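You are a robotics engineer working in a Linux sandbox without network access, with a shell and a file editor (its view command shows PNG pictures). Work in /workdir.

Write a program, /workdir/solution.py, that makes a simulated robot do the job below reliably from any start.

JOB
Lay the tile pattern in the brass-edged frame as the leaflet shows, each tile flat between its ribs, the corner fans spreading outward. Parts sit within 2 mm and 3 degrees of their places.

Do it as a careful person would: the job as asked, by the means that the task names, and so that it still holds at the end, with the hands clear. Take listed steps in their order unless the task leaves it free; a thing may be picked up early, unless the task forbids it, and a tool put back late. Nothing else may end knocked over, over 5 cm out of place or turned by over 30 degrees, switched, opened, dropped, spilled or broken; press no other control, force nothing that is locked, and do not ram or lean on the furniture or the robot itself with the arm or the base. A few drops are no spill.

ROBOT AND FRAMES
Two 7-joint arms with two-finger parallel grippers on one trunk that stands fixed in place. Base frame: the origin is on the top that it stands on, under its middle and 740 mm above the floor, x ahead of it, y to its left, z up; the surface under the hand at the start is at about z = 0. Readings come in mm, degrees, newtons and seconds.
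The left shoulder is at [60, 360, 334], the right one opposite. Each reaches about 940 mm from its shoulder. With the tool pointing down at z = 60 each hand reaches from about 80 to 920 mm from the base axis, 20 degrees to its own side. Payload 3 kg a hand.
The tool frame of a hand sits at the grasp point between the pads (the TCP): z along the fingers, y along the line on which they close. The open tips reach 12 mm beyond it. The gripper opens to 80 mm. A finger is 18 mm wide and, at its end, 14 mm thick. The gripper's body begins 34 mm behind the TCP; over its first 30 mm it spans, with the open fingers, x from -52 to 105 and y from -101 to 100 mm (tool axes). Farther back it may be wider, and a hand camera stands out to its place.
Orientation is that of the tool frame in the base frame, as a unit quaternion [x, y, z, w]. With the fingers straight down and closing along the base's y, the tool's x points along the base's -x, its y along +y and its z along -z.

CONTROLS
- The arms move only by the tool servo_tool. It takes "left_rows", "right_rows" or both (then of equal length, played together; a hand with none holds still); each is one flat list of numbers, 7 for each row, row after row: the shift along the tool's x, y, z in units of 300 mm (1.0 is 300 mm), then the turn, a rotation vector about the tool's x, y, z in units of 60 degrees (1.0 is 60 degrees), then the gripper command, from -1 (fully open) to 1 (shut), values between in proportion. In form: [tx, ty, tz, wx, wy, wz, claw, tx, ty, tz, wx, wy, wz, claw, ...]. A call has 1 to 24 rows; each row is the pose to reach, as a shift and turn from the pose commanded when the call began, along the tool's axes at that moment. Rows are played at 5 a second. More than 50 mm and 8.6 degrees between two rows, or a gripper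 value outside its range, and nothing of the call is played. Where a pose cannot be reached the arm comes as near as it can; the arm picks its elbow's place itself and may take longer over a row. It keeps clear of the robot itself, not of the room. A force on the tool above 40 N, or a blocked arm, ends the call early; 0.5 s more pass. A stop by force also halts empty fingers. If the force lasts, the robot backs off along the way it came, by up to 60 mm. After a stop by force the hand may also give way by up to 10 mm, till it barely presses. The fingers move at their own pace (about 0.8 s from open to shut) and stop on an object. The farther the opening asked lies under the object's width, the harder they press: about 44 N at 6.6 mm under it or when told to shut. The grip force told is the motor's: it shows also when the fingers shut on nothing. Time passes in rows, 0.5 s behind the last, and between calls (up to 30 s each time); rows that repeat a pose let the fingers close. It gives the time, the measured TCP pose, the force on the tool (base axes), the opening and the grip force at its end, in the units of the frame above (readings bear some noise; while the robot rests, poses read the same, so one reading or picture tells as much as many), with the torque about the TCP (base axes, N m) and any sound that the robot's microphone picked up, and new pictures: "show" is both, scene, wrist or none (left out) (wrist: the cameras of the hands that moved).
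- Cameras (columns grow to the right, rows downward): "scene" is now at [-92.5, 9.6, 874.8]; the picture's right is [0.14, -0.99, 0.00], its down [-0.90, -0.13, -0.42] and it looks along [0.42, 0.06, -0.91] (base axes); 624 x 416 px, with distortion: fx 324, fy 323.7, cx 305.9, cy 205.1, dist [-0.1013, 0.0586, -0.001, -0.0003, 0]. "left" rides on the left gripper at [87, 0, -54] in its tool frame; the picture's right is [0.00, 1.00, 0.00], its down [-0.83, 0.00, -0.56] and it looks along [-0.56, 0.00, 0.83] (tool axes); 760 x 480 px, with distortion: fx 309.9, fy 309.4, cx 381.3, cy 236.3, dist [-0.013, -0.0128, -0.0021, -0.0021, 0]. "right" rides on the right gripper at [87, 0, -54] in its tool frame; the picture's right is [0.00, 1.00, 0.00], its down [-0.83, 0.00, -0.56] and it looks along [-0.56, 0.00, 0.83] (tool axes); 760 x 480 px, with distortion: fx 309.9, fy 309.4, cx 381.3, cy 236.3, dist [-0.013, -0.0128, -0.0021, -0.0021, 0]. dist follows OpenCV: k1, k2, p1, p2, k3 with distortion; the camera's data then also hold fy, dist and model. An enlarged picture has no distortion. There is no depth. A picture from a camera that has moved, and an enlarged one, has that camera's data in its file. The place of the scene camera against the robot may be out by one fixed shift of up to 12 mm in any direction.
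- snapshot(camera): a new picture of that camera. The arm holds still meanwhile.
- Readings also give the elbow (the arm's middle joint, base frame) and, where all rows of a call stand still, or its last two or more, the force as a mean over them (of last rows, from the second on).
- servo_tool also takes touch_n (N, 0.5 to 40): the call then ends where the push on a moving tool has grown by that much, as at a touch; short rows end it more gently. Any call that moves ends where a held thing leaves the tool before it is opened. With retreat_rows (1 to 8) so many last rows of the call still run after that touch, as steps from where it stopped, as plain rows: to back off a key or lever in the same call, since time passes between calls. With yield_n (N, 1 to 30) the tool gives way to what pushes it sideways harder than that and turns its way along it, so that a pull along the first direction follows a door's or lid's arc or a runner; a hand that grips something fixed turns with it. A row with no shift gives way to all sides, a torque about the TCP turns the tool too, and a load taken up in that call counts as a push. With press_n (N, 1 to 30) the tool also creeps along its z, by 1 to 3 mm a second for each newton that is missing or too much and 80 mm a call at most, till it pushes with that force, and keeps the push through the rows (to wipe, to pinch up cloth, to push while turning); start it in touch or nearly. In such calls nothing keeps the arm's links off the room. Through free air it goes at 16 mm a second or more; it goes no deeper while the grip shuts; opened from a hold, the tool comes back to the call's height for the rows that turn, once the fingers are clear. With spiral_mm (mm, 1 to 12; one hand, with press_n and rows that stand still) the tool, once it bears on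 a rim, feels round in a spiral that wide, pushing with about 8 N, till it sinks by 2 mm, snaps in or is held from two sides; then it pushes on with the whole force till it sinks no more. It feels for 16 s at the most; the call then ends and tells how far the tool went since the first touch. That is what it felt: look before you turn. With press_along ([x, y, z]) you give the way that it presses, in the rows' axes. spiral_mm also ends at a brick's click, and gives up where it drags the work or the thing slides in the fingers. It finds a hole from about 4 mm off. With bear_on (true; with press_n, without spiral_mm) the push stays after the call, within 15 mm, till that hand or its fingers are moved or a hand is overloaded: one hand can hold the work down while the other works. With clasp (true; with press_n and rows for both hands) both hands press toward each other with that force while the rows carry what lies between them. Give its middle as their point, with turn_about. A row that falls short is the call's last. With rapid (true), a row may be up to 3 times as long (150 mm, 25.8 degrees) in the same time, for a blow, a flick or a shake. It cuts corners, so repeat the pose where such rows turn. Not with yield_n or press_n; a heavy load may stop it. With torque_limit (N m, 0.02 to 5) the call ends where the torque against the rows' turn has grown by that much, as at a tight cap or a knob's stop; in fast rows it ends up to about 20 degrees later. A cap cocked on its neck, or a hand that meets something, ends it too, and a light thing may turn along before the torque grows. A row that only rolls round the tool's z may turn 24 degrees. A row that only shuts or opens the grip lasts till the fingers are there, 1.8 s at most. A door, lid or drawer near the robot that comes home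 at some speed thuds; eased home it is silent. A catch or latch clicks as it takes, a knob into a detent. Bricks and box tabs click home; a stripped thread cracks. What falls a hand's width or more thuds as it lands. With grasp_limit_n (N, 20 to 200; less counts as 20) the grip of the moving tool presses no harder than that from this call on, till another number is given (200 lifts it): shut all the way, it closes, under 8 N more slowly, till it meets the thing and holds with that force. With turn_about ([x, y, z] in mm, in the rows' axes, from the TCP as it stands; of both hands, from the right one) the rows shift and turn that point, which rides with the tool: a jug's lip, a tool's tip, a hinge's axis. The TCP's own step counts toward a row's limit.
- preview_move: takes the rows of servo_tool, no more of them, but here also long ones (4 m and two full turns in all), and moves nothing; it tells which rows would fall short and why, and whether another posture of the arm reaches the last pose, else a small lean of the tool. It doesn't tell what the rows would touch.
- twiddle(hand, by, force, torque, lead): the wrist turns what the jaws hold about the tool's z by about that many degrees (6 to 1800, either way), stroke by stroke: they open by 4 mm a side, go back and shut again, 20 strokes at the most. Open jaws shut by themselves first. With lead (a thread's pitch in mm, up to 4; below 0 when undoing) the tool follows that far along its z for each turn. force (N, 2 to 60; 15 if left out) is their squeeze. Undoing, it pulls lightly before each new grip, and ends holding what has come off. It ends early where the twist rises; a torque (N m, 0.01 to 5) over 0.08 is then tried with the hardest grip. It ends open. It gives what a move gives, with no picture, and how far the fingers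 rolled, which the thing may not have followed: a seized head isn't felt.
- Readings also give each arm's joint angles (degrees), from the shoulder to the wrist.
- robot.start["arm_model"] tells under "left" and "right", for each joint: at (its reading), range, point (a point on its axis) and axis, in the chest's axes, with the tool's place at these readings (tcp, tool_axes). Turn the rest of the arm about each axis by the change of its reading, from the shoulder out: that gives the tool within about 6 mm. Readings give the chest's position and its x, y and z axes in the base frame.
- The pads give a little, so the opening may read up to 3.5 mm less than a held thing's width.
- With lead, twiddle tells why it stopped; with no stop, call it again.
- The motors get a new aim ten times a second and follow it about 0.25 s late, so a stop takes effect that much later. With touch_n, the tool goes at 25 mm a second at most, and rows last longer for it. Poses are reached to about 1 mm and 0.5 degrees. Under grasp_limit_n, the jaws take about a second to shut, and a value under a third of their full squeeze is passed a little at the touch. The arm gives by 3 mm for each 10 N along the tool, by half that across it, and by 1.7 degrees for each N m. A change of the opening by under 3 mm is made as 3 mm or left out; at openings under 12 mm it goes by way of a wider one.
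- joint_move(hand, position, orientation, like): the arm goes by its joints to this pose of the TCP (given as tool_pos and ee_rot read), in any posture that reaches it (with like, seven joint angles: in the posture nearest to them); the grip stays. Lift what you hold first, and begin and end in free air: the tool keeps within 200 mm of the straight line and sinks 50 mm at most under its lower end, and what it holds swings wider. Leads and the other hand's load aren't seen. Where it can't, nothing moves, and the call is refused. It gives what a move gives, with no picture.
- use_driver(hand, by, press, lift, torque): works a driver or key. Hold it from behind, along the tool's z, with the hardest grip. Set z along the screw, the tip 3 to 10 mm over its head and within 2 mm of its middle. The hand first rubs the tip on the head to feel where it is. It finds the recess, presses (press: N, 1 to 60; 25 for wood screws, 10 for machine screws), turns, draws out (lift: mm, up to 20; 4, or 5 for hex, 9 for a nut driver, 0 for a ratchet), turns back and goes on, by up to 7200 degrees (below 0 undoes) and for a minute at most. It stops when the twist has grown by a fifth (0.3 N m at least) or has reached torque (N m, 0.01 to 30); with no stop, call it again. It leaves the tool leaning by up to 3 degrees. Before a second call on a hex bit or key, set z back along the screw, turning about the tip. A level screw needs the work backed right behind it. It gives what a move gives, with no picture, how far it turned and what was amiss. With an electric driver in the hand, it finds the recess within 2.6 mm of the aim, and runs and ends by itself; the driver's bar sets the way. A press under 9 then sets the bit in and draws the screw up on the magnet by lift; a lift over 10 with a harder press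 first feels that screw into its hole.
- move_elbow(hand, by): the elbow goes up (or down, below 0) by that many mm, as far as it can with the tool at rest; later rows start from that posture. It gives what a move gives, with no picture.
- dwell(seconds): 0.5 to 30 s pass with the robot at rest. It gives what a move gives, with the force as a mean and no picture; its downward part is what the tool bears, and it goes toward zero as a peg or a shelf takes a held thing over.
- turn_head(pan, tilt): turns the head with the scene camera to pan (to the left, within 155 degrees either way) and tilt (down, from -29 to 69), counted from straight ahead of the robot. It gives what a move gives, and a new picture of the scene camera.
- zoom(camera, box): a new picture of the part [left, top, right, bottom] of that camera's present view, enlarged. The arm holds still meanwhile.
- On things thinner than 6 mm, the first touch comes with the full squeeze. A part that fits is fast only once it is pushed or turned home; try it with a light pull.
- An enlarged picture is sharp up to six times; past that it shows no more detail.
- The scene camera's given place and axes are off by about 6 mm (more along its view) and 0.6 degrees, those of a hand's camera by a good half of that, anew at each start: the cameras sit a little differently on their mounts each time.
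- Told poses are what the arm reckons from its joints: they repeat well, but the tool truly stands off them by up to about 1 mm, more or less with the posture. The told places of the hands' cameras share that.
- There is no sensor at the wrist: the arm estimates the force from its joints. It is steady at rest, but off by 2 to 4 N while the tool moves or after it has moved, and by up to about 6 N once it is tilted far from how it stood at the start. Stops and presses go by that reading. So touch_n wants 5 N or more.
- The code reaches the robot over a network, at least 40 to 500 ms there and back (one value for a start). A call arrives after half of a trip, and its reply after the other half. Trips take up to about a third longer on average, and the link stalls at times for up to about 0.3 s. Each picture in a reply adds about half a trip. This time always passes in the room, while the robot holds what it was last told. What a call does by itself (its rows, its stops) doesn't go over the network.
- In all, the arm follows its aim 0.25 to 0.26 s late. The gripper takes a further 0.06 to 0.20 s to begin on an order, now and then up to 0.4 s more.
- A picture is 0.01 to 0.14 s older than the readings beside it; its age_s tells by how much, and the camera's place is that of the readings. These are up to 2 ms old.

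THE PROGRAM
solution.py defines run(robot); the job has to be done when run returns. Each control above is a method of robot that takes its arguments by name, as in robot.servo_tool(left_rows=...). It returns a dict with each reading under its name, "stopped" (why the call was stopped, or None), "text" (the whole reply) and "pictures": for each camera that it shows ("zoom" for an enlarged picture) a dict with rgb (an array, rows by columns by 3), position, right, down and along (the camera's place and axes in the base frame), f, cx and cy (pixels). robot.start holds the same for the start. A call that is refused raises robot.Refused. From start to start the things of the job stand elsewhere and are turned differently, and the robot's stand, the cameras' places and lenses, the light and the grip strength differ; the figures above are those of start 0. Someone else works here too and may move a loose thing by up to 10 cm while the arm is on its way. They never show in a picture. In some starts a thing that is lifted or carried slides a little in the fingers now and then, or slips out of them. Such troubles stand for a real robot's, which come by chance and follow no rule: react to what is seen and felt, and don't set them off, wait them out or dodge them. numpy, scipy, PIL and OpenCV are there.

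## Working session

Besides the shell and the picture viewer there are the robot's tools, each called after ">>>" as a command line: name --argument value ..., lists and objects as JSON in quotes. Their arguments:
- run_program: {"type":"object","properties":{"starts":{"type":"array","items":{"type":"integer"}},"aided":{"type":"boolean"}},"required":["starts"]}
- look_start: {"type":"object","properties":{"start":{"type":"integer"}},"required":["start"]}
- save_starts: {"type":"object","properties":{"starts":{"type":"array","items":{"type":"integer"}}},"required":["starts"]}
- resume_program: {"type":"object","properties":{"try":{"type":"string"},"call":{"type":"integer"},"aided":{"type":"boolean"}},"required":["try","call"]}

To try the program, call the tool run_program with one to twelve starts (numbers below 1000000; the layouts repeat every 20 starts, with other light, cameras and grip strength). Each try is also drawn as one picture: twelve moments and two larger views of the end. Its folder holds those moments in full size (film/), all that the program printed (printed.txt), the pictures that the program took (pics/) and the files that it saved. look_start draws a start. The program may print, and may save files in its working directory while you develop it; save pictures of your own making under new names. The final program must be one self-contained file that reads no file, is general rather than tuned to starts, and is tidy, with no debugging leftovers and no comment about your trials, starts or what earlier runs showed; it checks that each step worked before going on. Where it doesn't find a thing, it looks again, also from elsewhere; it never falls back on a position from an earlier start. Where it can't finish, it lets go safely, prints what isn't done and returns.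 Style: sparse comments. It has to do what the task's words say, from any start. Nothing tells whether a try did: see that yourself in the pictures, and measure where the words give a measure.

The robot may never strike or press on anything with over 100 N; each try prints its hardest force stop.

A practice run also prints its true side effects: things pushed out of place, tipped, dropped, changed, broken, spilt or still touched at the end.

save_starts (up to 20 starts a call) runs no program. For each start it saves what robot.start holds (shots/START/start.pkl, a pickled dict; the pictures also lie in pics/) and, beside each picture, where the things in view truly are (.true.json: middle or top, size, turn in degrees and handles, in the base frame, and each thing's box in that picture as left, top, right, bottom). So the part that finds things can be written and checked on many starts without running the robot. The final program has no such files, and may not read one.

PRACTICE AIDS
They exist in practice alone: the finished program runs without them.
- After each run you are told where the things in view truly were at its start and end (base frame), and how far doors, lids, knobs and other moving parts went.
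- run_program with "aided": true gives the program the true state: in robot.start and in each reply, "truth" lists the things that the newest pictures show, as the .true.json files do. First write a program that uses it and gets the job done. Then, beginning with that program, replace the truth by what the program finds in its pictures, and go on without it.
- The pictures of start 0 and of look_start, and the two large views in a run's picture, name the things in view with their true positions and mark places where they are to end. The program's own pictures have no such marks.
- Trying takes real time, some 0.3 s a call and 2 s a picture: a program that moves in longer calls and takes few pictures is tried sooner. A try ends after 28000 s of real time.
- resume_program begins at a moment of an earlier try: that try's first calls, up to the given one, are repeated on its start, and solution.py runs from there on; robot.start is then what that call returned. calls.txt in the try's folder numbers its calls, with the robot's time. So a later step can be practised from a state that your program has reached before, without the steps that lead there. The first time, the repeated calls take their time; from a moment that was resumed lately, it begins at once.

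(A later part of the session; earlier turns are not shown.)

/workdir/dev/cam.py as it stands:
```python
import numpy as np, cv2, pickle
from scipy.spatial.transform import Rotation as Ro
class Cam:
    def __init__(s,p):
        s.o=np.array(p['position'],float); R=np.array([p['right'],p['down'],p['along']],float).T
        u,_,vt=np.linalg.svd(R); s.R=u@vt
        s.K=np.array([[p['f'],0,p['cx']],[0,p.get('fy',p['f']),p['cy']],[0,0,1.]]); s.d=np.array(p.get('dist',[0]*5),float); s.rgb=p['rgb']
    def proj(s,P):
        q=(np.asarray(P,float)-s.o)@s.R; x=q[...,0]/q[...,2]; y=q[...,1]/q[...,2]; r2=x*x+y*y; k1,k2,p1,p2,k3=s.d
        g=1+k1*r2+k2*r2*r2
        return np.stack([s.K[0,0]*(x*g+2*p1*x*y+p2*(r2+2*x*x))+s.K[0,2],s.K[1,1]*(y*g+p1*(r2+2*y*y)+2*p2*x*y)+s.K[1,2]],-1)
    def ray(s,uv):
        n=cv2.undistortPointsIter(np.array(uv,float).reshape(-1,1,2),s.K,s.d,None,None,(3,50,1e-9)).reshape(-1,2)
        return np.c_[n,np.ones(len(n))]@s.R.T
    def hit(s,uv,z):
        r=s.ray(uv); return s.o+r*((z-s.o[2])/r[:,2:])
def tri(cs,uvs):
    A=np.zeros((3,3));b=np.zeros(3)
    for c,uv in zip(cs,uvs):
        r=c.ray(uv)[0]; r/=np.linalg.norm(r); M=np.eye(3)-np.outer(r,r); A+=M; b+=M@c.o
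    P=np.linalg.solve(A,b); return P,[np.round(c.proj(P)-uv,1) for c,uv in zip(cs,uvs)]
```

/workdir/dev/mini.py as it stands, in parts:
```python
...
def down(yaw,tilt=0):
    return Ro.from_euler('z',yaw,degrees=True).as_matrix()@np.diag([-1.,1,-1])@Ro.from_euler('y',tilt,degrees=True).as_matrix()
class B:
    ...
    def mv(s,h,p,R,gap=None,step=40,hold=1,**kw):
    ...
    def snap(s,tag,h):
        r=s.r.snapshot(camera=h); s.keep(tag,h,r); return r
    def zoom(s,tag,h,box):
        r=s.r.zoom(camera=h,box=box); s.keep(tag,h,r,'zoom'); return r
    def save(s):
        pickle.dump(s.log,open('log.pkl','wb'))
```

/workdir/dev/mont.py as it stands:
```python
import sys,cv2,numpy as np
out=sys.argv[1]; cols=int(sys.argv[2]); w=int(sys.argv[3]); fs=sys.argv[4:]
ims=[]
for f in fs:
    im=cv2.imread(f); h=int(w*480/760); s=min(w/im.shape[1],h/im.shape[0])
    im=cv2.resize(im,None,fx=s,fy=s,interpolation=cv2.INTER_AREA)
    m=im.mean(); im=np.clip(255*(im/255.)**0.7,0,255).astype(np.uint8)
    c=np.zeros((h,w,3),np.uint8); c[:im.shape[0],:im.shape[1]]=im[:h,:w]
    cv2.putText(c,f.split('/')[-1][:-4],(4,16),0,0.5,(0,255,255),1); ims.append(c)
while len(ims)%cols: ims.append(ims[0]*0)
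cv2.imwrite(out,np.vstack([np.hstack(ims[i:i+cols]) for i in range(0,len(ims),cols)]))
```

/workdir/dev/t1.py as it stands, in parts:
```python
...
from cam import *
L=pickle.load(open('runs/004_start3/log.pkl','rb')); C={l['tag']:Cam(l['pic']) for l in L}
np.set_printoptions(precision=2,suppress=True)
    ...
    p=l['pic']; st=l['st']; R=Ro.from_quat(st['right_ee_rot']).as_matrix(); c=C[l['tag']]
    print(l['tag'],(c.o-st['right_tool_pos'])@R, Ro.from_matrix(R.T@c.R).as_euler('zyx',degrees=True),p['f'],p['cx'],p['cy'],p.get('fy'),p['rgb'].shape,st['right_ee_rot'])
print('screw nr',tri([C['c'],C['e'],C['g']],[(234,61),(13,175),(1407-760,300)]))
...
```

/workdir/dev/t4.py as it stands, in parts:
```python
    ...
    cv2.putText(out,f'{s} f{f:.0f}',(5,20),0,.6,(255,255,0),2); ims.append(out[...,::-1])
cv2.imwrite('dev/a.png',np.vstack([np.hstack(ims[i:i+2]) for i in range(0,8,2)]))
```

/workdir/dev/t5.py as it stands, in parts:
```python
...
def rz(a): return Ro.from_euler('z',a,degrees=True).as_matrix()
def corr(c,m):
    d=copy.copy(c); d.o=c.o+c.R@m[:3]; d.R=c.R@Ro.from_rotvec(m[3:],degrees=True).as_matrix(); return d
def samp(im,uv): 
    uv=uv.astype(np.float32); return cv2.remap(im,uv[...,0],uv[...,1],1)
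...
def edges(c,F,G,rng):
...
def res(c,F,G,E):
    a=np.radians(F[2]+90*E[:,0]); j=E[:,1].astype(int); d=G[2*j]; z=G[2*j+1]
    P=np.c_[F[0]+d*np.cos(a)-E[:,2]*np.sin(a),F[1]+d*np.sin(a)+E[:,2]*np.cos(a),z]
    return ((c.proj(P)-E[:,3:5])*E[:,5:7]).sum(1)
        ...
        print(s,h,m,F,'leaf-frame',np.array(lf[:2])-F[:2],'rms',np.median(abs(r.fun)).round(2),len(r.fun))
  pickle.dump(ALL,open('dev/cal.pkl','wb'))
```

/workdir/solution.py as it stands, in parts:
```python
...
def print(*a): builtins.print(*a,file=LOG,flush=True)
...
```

```bash
cd /workdir; cat > dev/t6.py <<'EOF'
import sys; sys.path.insert(0,'dev')
from t5 import *
ALL=pickle.load(open('dev/cal.pkl','rb'))
Gs=[]
for key,(cs,Es,m,F) in ALL.items():
    def G(x): return np.array([x[9],12,x[10],x[11],x[12],x[11],x[13],12])
    x=np.r_[m,F,96.6,97.6,18,100,100]
    for it in range(3):
        r=least_squares(lambda x:np.concatenate([res(corr(c,x[:6]),x[6:9],G(x),E) for c,E in zip(cs,Es)]+[x[:3]/6,x[3:6]/.6,[(x[13]-x[12])*5]]),x,loss='cauchy',f_scale=.5); x=r.x
        Es=[edges(corr(c,x[:6]),x[6:9],G(x),1.2) for c in cs]
    dd=[]
    for c,E in zip(cs,Es):
        q=least_squares(lambda y:res(corr(c,np.r_[x[:6]]),x[6:9]+y[:3],G(x)+np.tile([0,y[3]],4),E),np.zeros(4),loss='cauchy',f_scale=.5); dd.append(q.x)
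    dd=np.array(dd); Gs.append(x[9:])
    print(key,x[6:9],x[9:],np.median(abs(r.fun)).round(2),np.median(abs(q.fun)).round(2),'view scatter',dd.std(0),abs(dd).max(0))
print(np.median(Gs,0))
key=(11,'left'); cs,Es,m,F=ALL[key]; ims=[]
for c,E in list(zip(cs,Es))[1:]:
    im=(255*(c.rgb[...,::-1]/255.)**.7).astype(np.uint8).copy()
    for e in E: cv2.circle(im,tuple(np.round(e[3:5]).astype(int)),0,(255,0,0) if e[1]<2 else (0,0,255),1)
    ims.append(im)
cv2.imwrite('dev/a.png',np.vstack([np.hstack(ims[i:i+2]) for i in (0,4)]))
EOF
python3 dev/t6.py
```

```text
(0, 'left') [305.44  50.02  -0.  ] [    97.15 559505.87     18.46    100.09    100.09] 0.26 0.1 view scatter [0.18 0.25 0.09 0.11] [0.36 0.54 0.2  0.23]
(0, 'right') [305.47  50.74   0.25] [9.75e+01 5.16e+08 1.88e+01 9.99e+01 9.99e+01] 0.26 0.24 view scatter [0.16 0.17 0.05 0.14] [0.34 0.29 0.12 0.24]
(1, 'left') [305.25 149.8    0.17] [   97.47 29293.03    18.4    100.56   100.56] 0.21 0.12 view scatter [0.13 0.14 0.07 0.14] [0.29 0.31 0.21 0.22]
(1, 'right') [304.96 149.84   0.52] [     97.3  2251284.91      18.33     100.41     100.41] 0.26 0.14 view scatter [0.24 0.08 0.05 0.12] [0.42 0.2  0.08 0.22]
(2, 'left') [405.11 149.96   0.47] [     97.61 8186618.41      19.13      99.94      99.94] 0.32 0.22 view scatter [0.21 0.1  0.1  0.13] [0.48 0.27 0.18 0.23]
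(2, 'right') [405.83 149.81   0.21] [     97.4  6456168.78      19.       100.02     100.02] 0.27 0.26 view scatter [0.16 0.12 0.05 0.07] [0.27 0.26 0.1  0.1 ]
(7, 'left') [404.96 -50.    -0.04] [      97.62 22119420.82       19.28       99.77       99.77] 0.24 0.23 view scatter [0.1  0.1  0.09 0.12] [0.2  0.23 0.21 0.26]
(7, 'right') [404.9  -49.57   0.19] [    97.39 -21747.       18.46    100.33    100.33] 0.24 0.15 view scatter [0.14 0.15 0.03 0.09] [0.28 0.3  0.05 0.16]
(11, 'left') [404.6    0.02  -0.04] [    97.7  -18579.53     18.25    100.7     100.7 ] 0.29 0.23 view scatter [0.25 0.1  0.04 0.18] [0.43 0.18 0.1  0.33]
(11, 'right') [404.18  -0.42   0.29] [   97.16 45417.09    18.49   100.16   100.16] 0.25 0.17 view scatter [0.16 0.13 0.06 0.04] [0.36 0.29 0.14 0.08]
(14, 'left') [354.8  -49.76   0.04] [      97.19 44942509.97       17.83      100.63      100.63] 0.31 0.19 view scatter [0.14 0.12 0.05 0.14] [0.31 0.22 0.09 0.24]
(14, 'right') [355.49 -49.38  -0.14] [ 97.57  97.7   17.99 100.78 101.12] 0.26 0.15 view scatter [0.22 0.05 0.07 0.11] [0.43 0.1  0.15 0.24]
(17, 'left') [304.14   0.43   0.23] [     97.39 6060870.8       18.28     100.33     100.33] 0.26 0.15 view scatter [0.31 0.12 0.04 0.14] [0.78 0.27 0.1  0.2 ]
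(17, 'right') [304.89   0.27   0.43] [    97.17 479454.       18.82     99.95     99.95] 0.23 0.19 view scatter [0.13 0.13 0.04 0.1 ] [0.29 0.34 0.08 0.24]
(19, 'left') [354.36  -0.45   0.3 ] [ 97.46  97.28  17.18 101.34 101.34] 0.4 0.25 view scatter [0.29 0.12 0.07 0.24] [0.48 0.21 0.13 0.58]
(19, 'right') [356.18  -1.09   0.18] [ 9.71e+01 -2.66e+08  1.85e+01  1.00e+02  1.00e+02] 0.31 0.36 view scatter [0.18 0.15 0.05 0.1 ] [0.27 0.25 0.12 0.17]
[    97.4  519479.94     18.46    100.24    100.24]
```

View /workdir/dev/a.png

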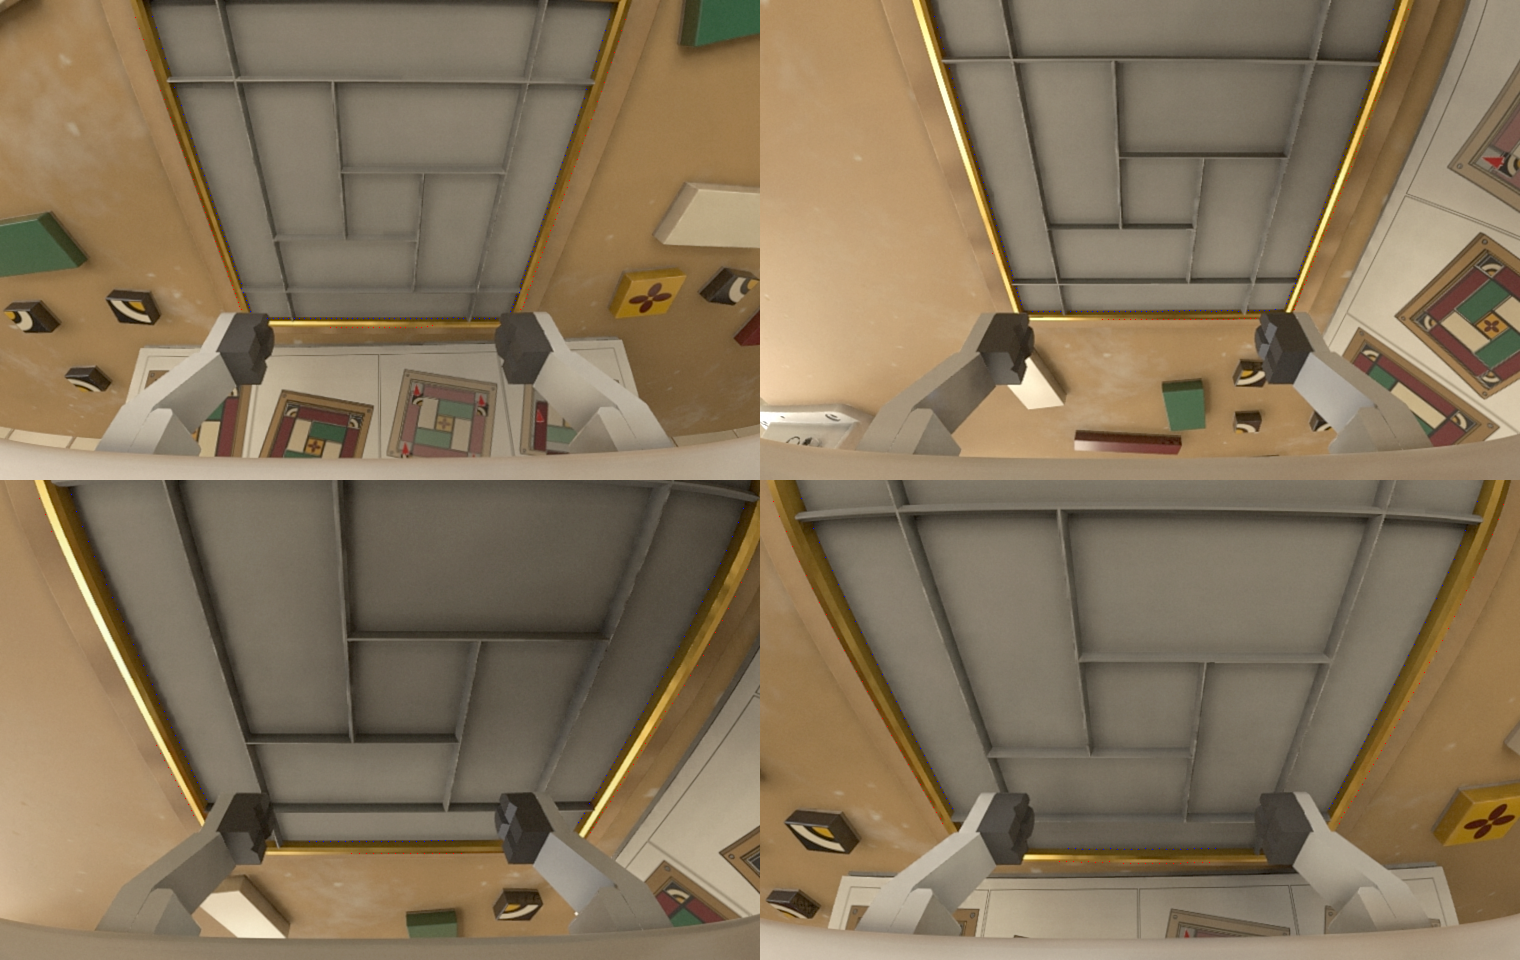

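```bash
cd /workdir; cat > dev/t7.py <<'EOF'
import sys; sys.path.insert(0,'dev')
from t5 import *
L=pickle.load(open('runs/004_start3/log.pkl','rb'))+pickle.load(open('runs/005_start3/log.pkl','rb'))
C={}
for l in L: C.setdefault(l['tag'],Cam(l['pic']))
cs=[C[k] for k in('c','b','a','d','g','h','f','r0','shut','top')]
F=np.array([406.5,-.5,0]); m=np.zeros(6); G=np.array([97.3,12,98,18.4,100.3,18.4,100.3,12])
for rng,use in ((5,1),(5,3),(4,10),(2,10),(1.5,10)):
    Es=[edges(corr(c,m),F,G,rng) for c in cs[:use]]
    r=least_squares(lambda x:np.concatenate([res(corr(c,x[:6]),x[6:9],G,E) for c,E in zip(cs,Es)]+[x[:3]/6,x[3:6]/.6]),np.r_[m,F],loss='cauchy',f_scale=.5); m,F=r.x[:6],r.x[6:9]
print(m,F); pickle.dump((m,F),open('dev/cal3.pkl','wb'))
def prof(tag,k,d0,d1,t0,t1,z):
    c=corr(C[tag],m); R=rz(F[2]+90*k); d=np.arange(d0,d1,.02); t=np.linspace(t0,t1,60)
    P=np.stack(np.broadcast_arrays(d[None],t[:,None],z),-1)@R.T+[F[0],F[1],0]
    im=samp(c.rgb.astype(np.float32),c.proj(P)); p=im.mean(0); g=np.linalg.norm(np.gradient(gaussian_filter1d(p,2,axis=0),axis=0),axis=1)
    from scipy.signal import find_peaks
    pk=find_peaks(g,prominence=g.max()*.08)[0]
    print(tag,'cam',(c.o-[F[0],F[1],0])@R,'z',z,[(round(d[i],2),round(g[i],1)) for i in pk])
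np.set_printoptions(legacy='1.25')
prof('r1z',3,90,106,-22,-5,12.); prof('r1z',3,90,106,-22,-5,18.)
prof('r1z',3,61,71,-22,-5,12.); prof('r1z',3,61,71,-22,-5,17.)
prof('d1',2,85,110,-20,20,12.);prof('d1',2,85,110,-20,20,18.)
prof('h1',3,85,110,-94,-80,12.);prof('h1',3,85,110,-94,-80,18.)
prof('h1',2,90,106,75,90,12.);prof('h1',2,90,106,75,90,18.)
prof('r0z',3,18,26,-15,15,17.);prof('r0z',3,18,26,-15,15,12.)
prof('r2z',2,58,72,0,15,12.);prof('r2z',2,58,72,0,15,17.)
L=pickle.load(open('runs/006_start3/log.pkl','rb'))
for l in L:
    if l['tag']=='on21_200':
        c=corr(Cam(l['pic']),m); print(l['st']['right_tool_pos'],c.o,c.K[0,0]); cv2.imwrite('dev/a.png',cv2.resize((255*(c.rgb[20:340,180:580,::-1]/255.)**.7).astype(np.uint8),None,fx=2,fy=2)); pickle.dump(c,open('dev/c.pkl','wb'))
EOF
python3 dev/t7.py
```

```text
[ 0.12 -1.41 -2.64  0.11  0.1   0.21] [405.46  -0.07   0.1 ]
r1z cam [ 65.78 -74.73  99.38] z 12.0 []
r1z cam [ 65.78 -74.73  99.38] z 18.0 []
r1z cam [ 65.78 -74.73  99.38] z 12.0 []
r1z cam [ 65.78 -74.73  99.38] z 17.0 []
d1 cam [144.31  -0.64  94.99] z 12.0 [(91.9, 0.3), (92.76, 0.4), (93.6, 0.9), (94.24, 1.1), (96.98, 1.3), (98.02, 0.3), (99.24, 0.4), (100.48, 2.2), (100.9, 0.3), (101.64, 1.1)]
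d1 cam [144.31  -0.64  94.99] z 18.0 [(95.66, 0.3), (96.48, 0.4), (97.26, 0.9), (97.86, 1.2), (100.4, 1.4), (101.38, 0.3), (102.5, 0.5), (103.64, 2.4), (104.04, 0.4), (104.72, 1.1)]
h1 cam [ 162.41 -105.56   60.2 ] z 12.0 [(88.64, 1.7), (91.58, 2.5), (100.48, 2.7), (103.16, 1.8), (104.58, 0.4), (105.24, 0.2), (108.86, 0.2), (109.84, 0.4)]
h1 cam [ 162.41 -105.56   60.2 ] z 18.0 [(97.82, 2.0), (100.4, 3.0), (108.18, 2.3)]
h1 cam [105.56 162.41  60.2 ] z 12.0 [(96.22, 8.2), (100.56, 2.0), (101.18, 2.8), (101.36, 4.2), (101.54, 4.8)]
h1 cam [105.56 162.41  60.2 ] z 18.0 [(97.38, 9.7), (98.64, 2.5), (101.18, 1.0), (101.72, 3.3), (101.88, 4.3), (102.04, 4.7)]
r0z cam [ 21.28 -74.95  99.28] z 17.0 [(19.42, 0.3), (20.14, 1.4), (21.0, 2.8), (21.6, 0.3), (21.92, 0.3), (22.5, 1.1)]
r0z cam [ 21.28 -74.95  99.28] z 12.0 [(19.3, 0.4), (20.06, 2.0), (20.98, 4.1), (21.62, 0.5), (22.58, 1.5)]
r2z cam [114.15  21.41  99.28] z 12.0 [(62.08, 8.8), (62.76, 1.5)]
r2z cam [114.15  21.41  99.28] z 17.0 [(65.06, 8.2), (65.7, 1.4), (68.34, 0.7)]
[511.2, -172.9, 20.5] [ 425.52 -197.31   74.89] 1212.6
```

View /workdir/dev/a.png

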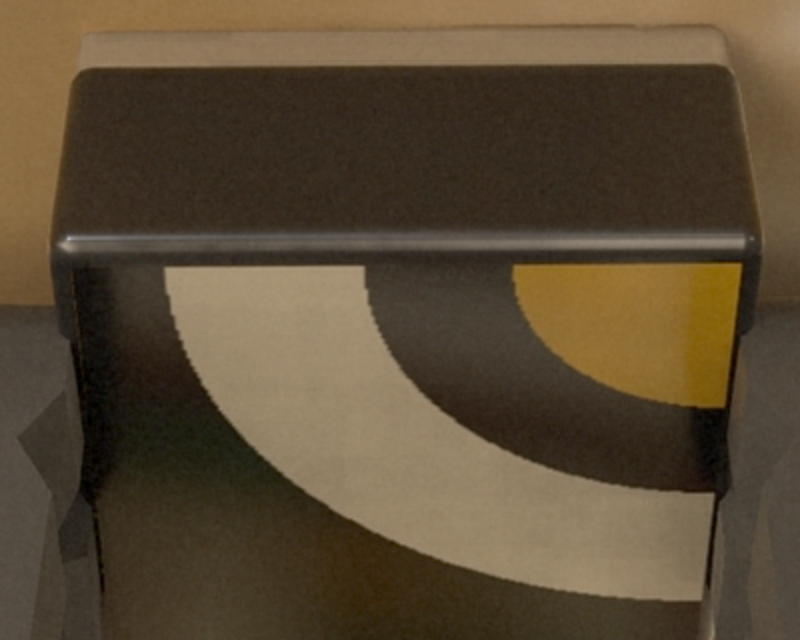

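```bash
cd /workdir; cat >> dev/t7.py <<'EOF'
print('----')
prof('r0',3,18,26,-15,15,17.);prof('r0y',3,18,26,-50,-30,17.);prof('r0',1,18,26,-15,15,17.);prof('r0',3,62,70,-15,15,17.);prof('r0',1,62,70,-15,15,17.)
prof('b',3,18,26,-15,15,17.);prof('b',1,18,26,-15,15,17.);prof('b',3,62,70,-15,15,17.);prof('b',1,62,70,-15,15,17.)
prof('r1z',3,90,106,-45,-35,12.); prof('r1z',3,90,106,-45,-35,18.);prof('r1z',3,61,71,-45,-35,17.);prof('r1z',3,61,71,-45,-35,12.)
EOF
python3 dev/t7.py | sed -n '/----/,$p'
```

```text
----
r0 cam [ 21.18 -74.95  99.28] z 17.0 [(18.26, 0.2), (20.3, 0.5), (21.26, 1.3), (22.68, 0.2), (24.4, 0.1)]
r0y cam [ 21.38 -74.95  99.28] z 17.0 [(20.16, 2.3), (21.04, 6.0), (21.66, 1.3), (22.52, 0.7)]
r0 cam [-21.18  74.95  99.28] z 17.0 [(18.9, 0.3), (19.98, 0.2), (22.18, 0.4), (22.94, 1.0)]
r0 cam [ 21.18 -74.95  99.28] z 17.0 [(62.08, 0.8), (62.78, 0.2), (65.3, 1.6), (66.04, 0.4)]
r0 cam [-21.18  74.95  99.28] z 17.0 [(62.66, 0.2), (66.42, 0.5), (67.26, 0.3), (68.12, 0.1), (69.7, 0.1)]
b cam [  0.15 -95.32 174.78] z 17.0 [(20.32, 0.7), (21.6, 1.4)]
b cam [ -0.15  95.32 174.78] z 17.0 [(19.58, 0.1), (20.94, 0.2), (22.12, 0.7), (23.24, 0.6)]
b cam [  0.15 -95.32 174.78] z 17.0 [(62.94, 0.7), (65.82, 1.1)]
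b cam [ -0.15  95.32 174.78] z 17.0 [(62.62, 0.3), (63.88, 0.2), (65.42, 0.3), (66.42, 0.5), (67.54, 0.1), (69.86, 0.1)]
r1z cam [ 65.78 -74.73  99.38] z 12.0 [(96.58, 1.8), (98.24, 6.9), (100.5, 1.6), (103.22, 7.3)]
r1z cam [ 65.78 -74.73  99.38] z 18.0 [(94.48, 1.9), (96.02, 7.5), (98.12, 1.6), (100.64, 6.8), (105.24, 1.3)]
r1z cam [ 65.78 -74.73  99.38] z 17.0 [(64.16, 1.1), (64.52, 4.6), (65.4, 12.0), (66.02, 4.1), (66.9, 1.0)]
r1z cam [ 65.78 -74.73  99.38] z 12.0 [(64.44, 4.4), (65.36, 12.4), (66.04, 4.1)]
```

```bash
cd /workdir; cat dev/mini.py > solution.py; cat >> solution.py <<'EOF'
import builtins
LOG=open('log.txt','w')
def print(*a): builtins.print(*a,file=LOG,flush=True)
def run(robot):
    b=B(robot); R='right';L='left'
    F=np.array([405,0,0.])
    b.mv(L,[400,480,330],down(0))
    b.mv(R,[400,-200,300],down(0))
    b.mv(R,F+[45,0,160],down(0,25)); b.snap('cal',R)
    for yaw in (0,180):
        D=down(yaw)
        for y in (-99,-66,-22,22,66,99):
            b.mv(R,F+[0,y,45]-D[:,0]*10,D); b.snap('cal',R); b.zoom('over %d'%y,R,[318,150,445,230])
            if abs(y)==22:
                for box in ([60,150,250,270],[510,150,700,270]): b.zoom('obl',R,box)
    for yaw,p in ((180,(40,-130)),(90,(-130,0)),(90,(-60,-60)),(90,(0,-60)),(90,(0,60)),(0,(-60,0)),(0,(0,130))):
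        b.mv(R,F+[*p,50],down(yaw)); b.snap('cal',R)
    b.mv(R,F+[0,0,150],down(0))
    b.save()
EOF
```

```text
(no output)
```

>>> run_program --starts '[3]'

```text
start 3: the program ran to its end; ended at 46 s after 63 calls; force stops 0; side effects: none; picture: runs/009_start3/film.png
truly, at the start (base frame, mm): flower tile middle [473.0, 253.0, 6.0], turned -91.0 degrees; oblong tile middle [294.0, 182.0, 6.0], turned -70.0 degrees; border tile middle [358.0, 307.0, 6.0], turned 12.0 degrees; corner tile middle [511.0, -173.0, 6.0], turned -74.0 degrees; oblong tile middle [304.0, -196.0, 6.0], turned -149.0 degrees; border tile middle [314.0, 375.0, 6.0], turned -174.0 degrees; corner tile middle [517.0, -285.0, 6.0], turned -13.0 degrees; oblong tile middle [410.0, -254.0, 6.0], turned -106.0 degrees; border tile middle [317.0, -353.0, 6.0], turned 1.0 degrees; corner tile middle [619.0, 275.0, 6.0], turned -109.0 degrees; oblong tile middle [413.0, 208.0, 6.0], turned -93.0 degrees; border tile middle [399.0, -403.0, 6.0], turned 1.0 degrees; corner tile middle [597.0, -294.0, 6.0], turned 67.0 degrees; leaflet middle [654.0, 0.0, 133.0], turned -90.0 degrees
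truly, at the end (base frame, mm): flower tile middle [473.0, 253.0, 6.0], turned -91.0 degrees; oblong tile middle [294.0, 182.0, 6.0], turned -70.0 degrees; border tile middle [358.0, 307.0, 6.0], turned 12.0 degrees; corner tile middle [511.0, -173.0, 6.0], turned -74.0 degrees; oblong tile middle [304.0, -196.0, 6.0], turned -149.0 degrees; border tile middle [314.0, 375.0, 6.0], turned -174.0 degrees; corner tile middle [517.0, -285.0, 6.0], turned -13.0 degrees; oblong tile middle [410.0, -254.0, 6.0], turned -106.0 degrees; border tile middle [317.0, -353.0, 6.0], turned 1.0 degrees; corner tile middle [619.0, 275.0, 6.0], turned -109.0 degrees; oblong tile middle [413.0, 208.0, 6.0], turned -93.0 degrees; border tile middle [399.0, -403.0, 6.0], turned 1.0 degrees; corner tile middle [597.0, -294.0, 6.0], turned 67.0 degrees; leaflet middle [654.0, 0.0, 133.0], turned -90.0 degrees
```

```bash
cd /workdir; cat > dev/t8.py <<'EOF'
import sys; sys.path.insert(0,'dev')
from t5 import *
from scipy.signal import find_peaks
L=pickle.load(open('runs/009_start3/log.pkl','rb'))
cs=[Cam(l['pic']) for l in L if l['tag']=='cal']
F=np.array([405.5,0,0]); m=np.zeros(6); G=np.array([97.3,12,98,18.4,100.3,18.4,100.3,12])
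for rng,use in ((5,1),(5,13),(3,20),(2,20),(1.5,20),(1.5,20)):
    Es=[edges(corr(c,m),F,G,rng) for c in cs[:use]]
    def GG(x): return np.array([x[9],12,x[10],x[11],x[12],x[11],x[13],12])
    g0=np.array([97.3,98,18.4,100.3,100.3])
    r=least_squares(lambda x:np.concatenate([res(corr(c,x[:6]),x[6:9],GG(x),E) for c,E in zip(cs,Es)]+[x[:3]/6,x[3:6]/.6,(x[9:]-g0)*(100 if use<20 else 1)]),np.r_[m,F,G[[0,2,3,4,6]]],loss='cauchy',f_scale=.5); m,F=r.x[:6],r.x[6:9]; G=GG(r.x)
print(m,F,G,np.median(abs(r.fun)))
np.set_printoptions(legacy='1.25')
def prof(c,y0,y1,z):
    c=corr(c,m); R=rz(F[2]); d=np.arange(y0,y1,.02); x=(c.hit([(380,240)],z)[0]-[F[0],F[1],0])@R; t=x[0]+np.linspace(-6,6,60)
    P=np.stack(np.broadcast_arrays(t[:,None],d[None],z),-1)@R.T+[F[0],F[1],0]
    im=samp(c.rgb.astype(np.float32),c.proj(P)); p=im.mean(0); g=np.linalg.norm(np.gradient(gaussian_filter1d(p,2,axis=0),axis=0),axis=1); g[(p.min(1)<3)|np.roll(p.min(1)<3,8)|np.roll(p.min(1)<3,-8)]=0
    pk=find_peaks(g,prominence=g.max()*.1)[0]
    print('cam',np.round((c.o-[F[0],F[1],0])@R,1),'z',z,[(round(d[i],2),round(g[i],1)) for i in pk])
for l in L:
    if l['tag'].startswith('over'):
        y=int(l['tag'][5:]); prof(Cam(l['pic']),y-4,y+4,17.)
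for l in L:
    if l['tag']=='obl':
        c=Cam(l['pic']); y=np.sign(corr(c,m).hit([(380,240)],12)[0,1])*104; prof(c,y-12,y+12,12.)
EOF
python3 dev/t8.py
```

```text
[-0.45 -1.16 -2.42  0.14  0.17  0.37] [405.63  -0.2   -0.01] [ 97.08  12.    97.01  16.76 101.32  16.76 100.26  12.  ] 0.4991123786805042
cam [-79.3 -99.4  99.6] z 17.0 [(-100.86, 3.2), (-98.28, 3.5), (-96.78, 4.9), (-96.32, 0.8)]
cam [-79.5 -66.2  99.5] z 17.0 [(-66.24, 3.6), (-65.6, 9.5), (-64.72, 4.1), (-64.32, 1.0)]
cam [-79.1 -22.   99.3] z 17.0 [(-23.02, 1.6), (-22.16, 1.7), (-21.52, 9.6), (-20.64, 3.9)]
cam [-79.1  21.6  99.6] z 17.0 [(18.04, 0.0), (18.14, 0.1), (18.32, 0.1), (18.48, 0.1), (18.6, 0.1), (18.82, 0.1), (18.94, 0.0), (19.06, 0.1), (19.32, 0.1), (19.58, 0.1), (19.78, 0.2), (19.9, 0.1), (20.06, 0.1), (20.16, 0.1), (20.24, 0.1), (20.32, 0.1), (20.44, 0.1), (20.56, 0.0), (20.68, 0.1), (20.8, 0.1), (20.92, 0.1), (21.06, 0.1), (21.18, 0.1), (21.38, 0.2), (21.7, 0.1), (21.96, 0.1), (22.1, 0.1), (22.28, 0.1), (22.42, 0.0), (22.5, 0.1), (22.88, 0.1), (23.12, 0.1), (23.28, 0.1), (23.48, 0.1), (23.6, 0.1), (23.98, 0.1), (24.22, 0.1), (24.34, 0.1), (24.44, 0.1), (24.66, 0.1), (24.78, 0.1), (25.12, 0.1), (25.26, 0.1), (25.36, 0.1), (25.6, 0.1), (25.76, 0.1), (25.94, 0.1)]
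cam [-79.5  65.8  99.1] z 17.0 [(64.9, 1.8), (65.76, 2.3), (66.4, 13.1)]
cam [-79.3  98.4  99.5] z 17.0 [(96.74, 4.9), (98.22, 1.6), (100.8, 8.7)]
cam [ 78.6 -99.4 100. ] z 17.0 [(-100.9, 2.3), (-98.34, 2.1), (-96.84, 7.4)]
cam [ 78.2 -64.4  99.2] z 17.0 [(-67.08, 2.6), (-66.22, 1.7), (-65.6, 5.8), (-64.7, 2.0)]
cam [ 77.9 -20.9  99.7] z 17.0 [(-25.82, 0.1), (-25.7, 0.1), (-25.54, 0.1), (-25.44, 0.1), (-25.28, 0.1), (-25.2, 0.1), (-25.02, 0.1), (-24.72, 0.1), (-24.52, 0.1), (-24.3, 0.1), (-24.2, 0.1), (-24.04, 0.1), (-23.82, 0.1), (-23.74, 0.1), (-23.66, 0.1), (-23.56, 0.1), (-23.38, 0.1), (-23.04, 0.1), (-22.94, 0.1), (-22.78, 0.1), (-22.58, 0.1), (-22.44, 0.1), (-22.32, 0.1), (-22.0, 0.1), (-21.86, 0.1), (-21.5, 0.1), (-21.32, 0.1), (-21.18, 0.2), (-21.06, 0.2), (-20.84, 0.1), (-20.64, 0.1), (-20.48, 0.1), (-20.36, 0.1), (-20.24, 0.1), (-20.1, 0.1), (-20.0, 0.1), (-19.84, 0.2), (-19.62, 0.1), (-19.48, 0.1), (-19.32, 0.1), (-19.18, 0.1), (-18.98, 0.1), (-18.82, 0.1), (-18.7, 0.1), (-18.58, 0.1), (-18.4, 0.1), (-18.3, 0.1), (-18.22, 0.1), (-18.08, 0.1)]
cam [78.2 22.8 99.2] z 17.0 [(20.38, 0.6), (20.98, 3.3), (22.48, 5.9), (23.38, 3.2)]
cam [77.7 66.8 98.9] z 17.0 [(64.84, 2.7), (65.68, 1.5), (66.32, 8.2)]
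cam [78.7 99.7 99.1] z 17.0 [(96.84, 6.0), (98.24, 0.9), (98.34, 6.5), (98.44, 1.3), (100.92, 5.6)]
cam [-79.1 -22.1  99.3] z 12.0 [(-106.52, 13.7), (-103.82, 4.0), (-100.72, 2.9), (-96.66, 1.7)]
cam [-79.1 -22.1  99.3] z 12.0 []
cam [-79.   21.6  99.6] z 12.0 []
cam [-79.   21.6  99.6] z 12.0 [(97.32, 2.8), (101.4, 0.8), (104.54, 4.2), (107.28, 1.8)]
cam [ 78.  -21.   99.7] z 12.0 []
cam [ 78.  -21.   99.7] z 12.0 [(-106.4, 29.0), (-103.68, 28.7), (-103.6, 31.2), (-100.54, 3.4)]
cam [78.1 22.8 99.2] z 12.0 [(96.96, 1.8), (101.1, 1.1), (103.96, 0.7), (106.78, 4.6)]
cam [78.1 22.8 99.2] z 12.0 []
```

```bash
cd /workdir; cat dev/mini.py > solution.py; cat >> solution.py <<'EOF'
import builtins
LOG=open('log.txt','w')
def print(*a): builtins.print(*a,file=LOG,flush=True)
def run(robot):
    b=B(robot); R='right';L='left'
    b.mv(L,[400,480,330],down(0))
    b.mv(R,[400,-200,300],down(0))
    b.mv(R,[560,-200,300],down(0,20)); b.snap('leaf',R)
    b.mv(R,[620,-340,200],down(60,0)); b.snap('leaf',R)
    b.mv(R,[430,-200,200],down(0))
    b.mv(R,[430,0,80],down(90),gap=28)
    b.mv(L,[440,330,70],down(-90,-25)); b.snap('watch',L)
    b.mv(R,[480,0,37],down(90))
    for x in (486,490,493,496,499,502,505):
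        r=b.mv(R,[x,0,37],down(90),step=1,touch_n=6)
        b.zoom('x%d'%x,L,[400,250,590,370])
        if r['stopped']: break
    b.mv(R,[430,0,80],down(90))
    b.save()
EOF
```

```text
(no output)
```

>>> run_program --starts '[3]'

```text
start 3: the program ran to its end; ended at 32 s after 26 calls; force stops 0; side effects: none; picture: runs/010_start3/film.png
truly, at the start (base frame, mm): flower tile middle [473.0, 253.0, 6.0], turned -91.0 degrees; oblong tile middle [294.0, 182.0, 6.0], turned -70.0 degrees; border tile middle [358.0, 307.0, 6.0], turned 12.0 degrees; corner tile middle [511.0, -173.0, 6.0], turned -74.0 degrees; oblong tile middle [304.0, -196.0, 6.0], turned -149.0 degrees; border tile middle [314.0, 375.0, 6.0], turned -174.0 degrees; corner tile middle [517.0, -285.0, 6.0], turned -13.0 degrees; oblong tile middle [410.0, -254.0, 6.0], turned -106.0 degrees; border tile middle [317.0, -353.0, 6.0], turned 1.0 degrees; corner tile middle [619.0, 275.0, 6.0], turned -109.0 degrees; oblong tile middle [413.0, 208.0, 6.0], turned -93.0 degrees; border tile middle [399.0, -403.0, 6.0], turned 1.0 degrees; corner tile middle [597.0, -294.0, 6.0], turned 67.0 degrees; leaflet middle [654.0, 0.0, 133.0], turned -90.0 degrees
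truly, at the end (base frame, mm): flower tile middle [473.0, 253.0, 6.0], turned -91.0 degrees; oblong tile middle [294.0, 182.0, 6.0], turned -70.0 degrees; border tile middle [358.0, 307.0, 6.0], turned 12.0 degrees; corner tile middle [511.0, -173.0, 6.0], turned -74.0 degrees; oblong tile middle [304.0, -196.0, 6.0], turned -149.0 degrees; border tile middle [314.0, 375.0, 6.0], turned -174.0 degrees; corner tile middle [517.0, -285.0, 6.0], turned -13.0 degrees; oblong tile middle [410.0, -254.0, 6.0], turned -106.0 degrees; border tile middle [317.0, -353.0, 6.0], turned 1.0 degrees; corner tile middle [619.0, 275.0, 6.0], turned -109.0 degrees; oblong tile middle [413.0, 208.0, 6.0], turned -93.0 degrees; border tile middle [399.0, -403.0, 6.0], turned 1.0 degrees; corner tile middle [597.0, -294.0, 6.0], turned 67.0 degrees; leaflet middle [656.0, 0.0, 133.0], turned -90.0 degrees
```

```bash
cd /workdir; tail -9 runs/010_start3/log.txt | cut -c1-130; python3 dev/mont.py dev/a.png 3 500 $(ls runs/010_start3/pics/*.png | grep -v 000_| head -4) $(ls runs/010_start3/pics/*.png | tail -2)
```

```text
r 18.8 [480.   0.  37.] err [ 0.4 -0.5  0.5] [ 0.    0.   -0.08] F [-2.4, -0.8, 1.2] gap 27.8 0.2 
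r 20.8 [486.   0.  37.] err [-0.4  0.   0.5] [-0.08 -0.08 -0.08] F [-3.2, 0.6, 0.5] gap 27.8 0.1 
r 22.5 [490.   0.  37.] err [ 0.  -0.2  0.5] [-0.08 -0.08 -0.08] F [-3.1, -0.1, 0.5] gap 27.8 0.0 
r 24.0 [493.   0.  37.] err [0.1 0.3 0.4] [-0.08 -0.08 -0.08] F [-2.0, -0.8, 1.0] gap 27.8 0.1 
r 25.6 [496.   0.  37.] err [0.1 0.1 0.8] [-0.08 -0.08 -0.08] F [-1.7, -0.2, 0.5] gap 27.8 0.0 
r 27.1 [499.   0.  37.] err [ 0.4 -0.1  0.7] [-0.08 -0.08 -0.08] F [-1.2, -0.5, -0.1] gap 27.8 0.0 
r 28.6 [502.   0.  37.] err [-0.3 -0.2  1. ] [-0.   -0.32  0.  ] F [-1.7, 0.2, 0.1] gap 27.8 0.1 
r 30.1 [505.   0.  37.] err [-0.6 -0.2  0.8] [-0.   -0.65  0.  ] F [-0.9, 1.2, 0.2] gap 27.8 0.0 stopped in row 4 (
r 31.6 [430.   0.  80.] err [-0.1 -0.3  0.2] [ 0.24 -0.24 -0.16] F [-0.5, -0.2, 0.2] gap 27.8 0.0 
```

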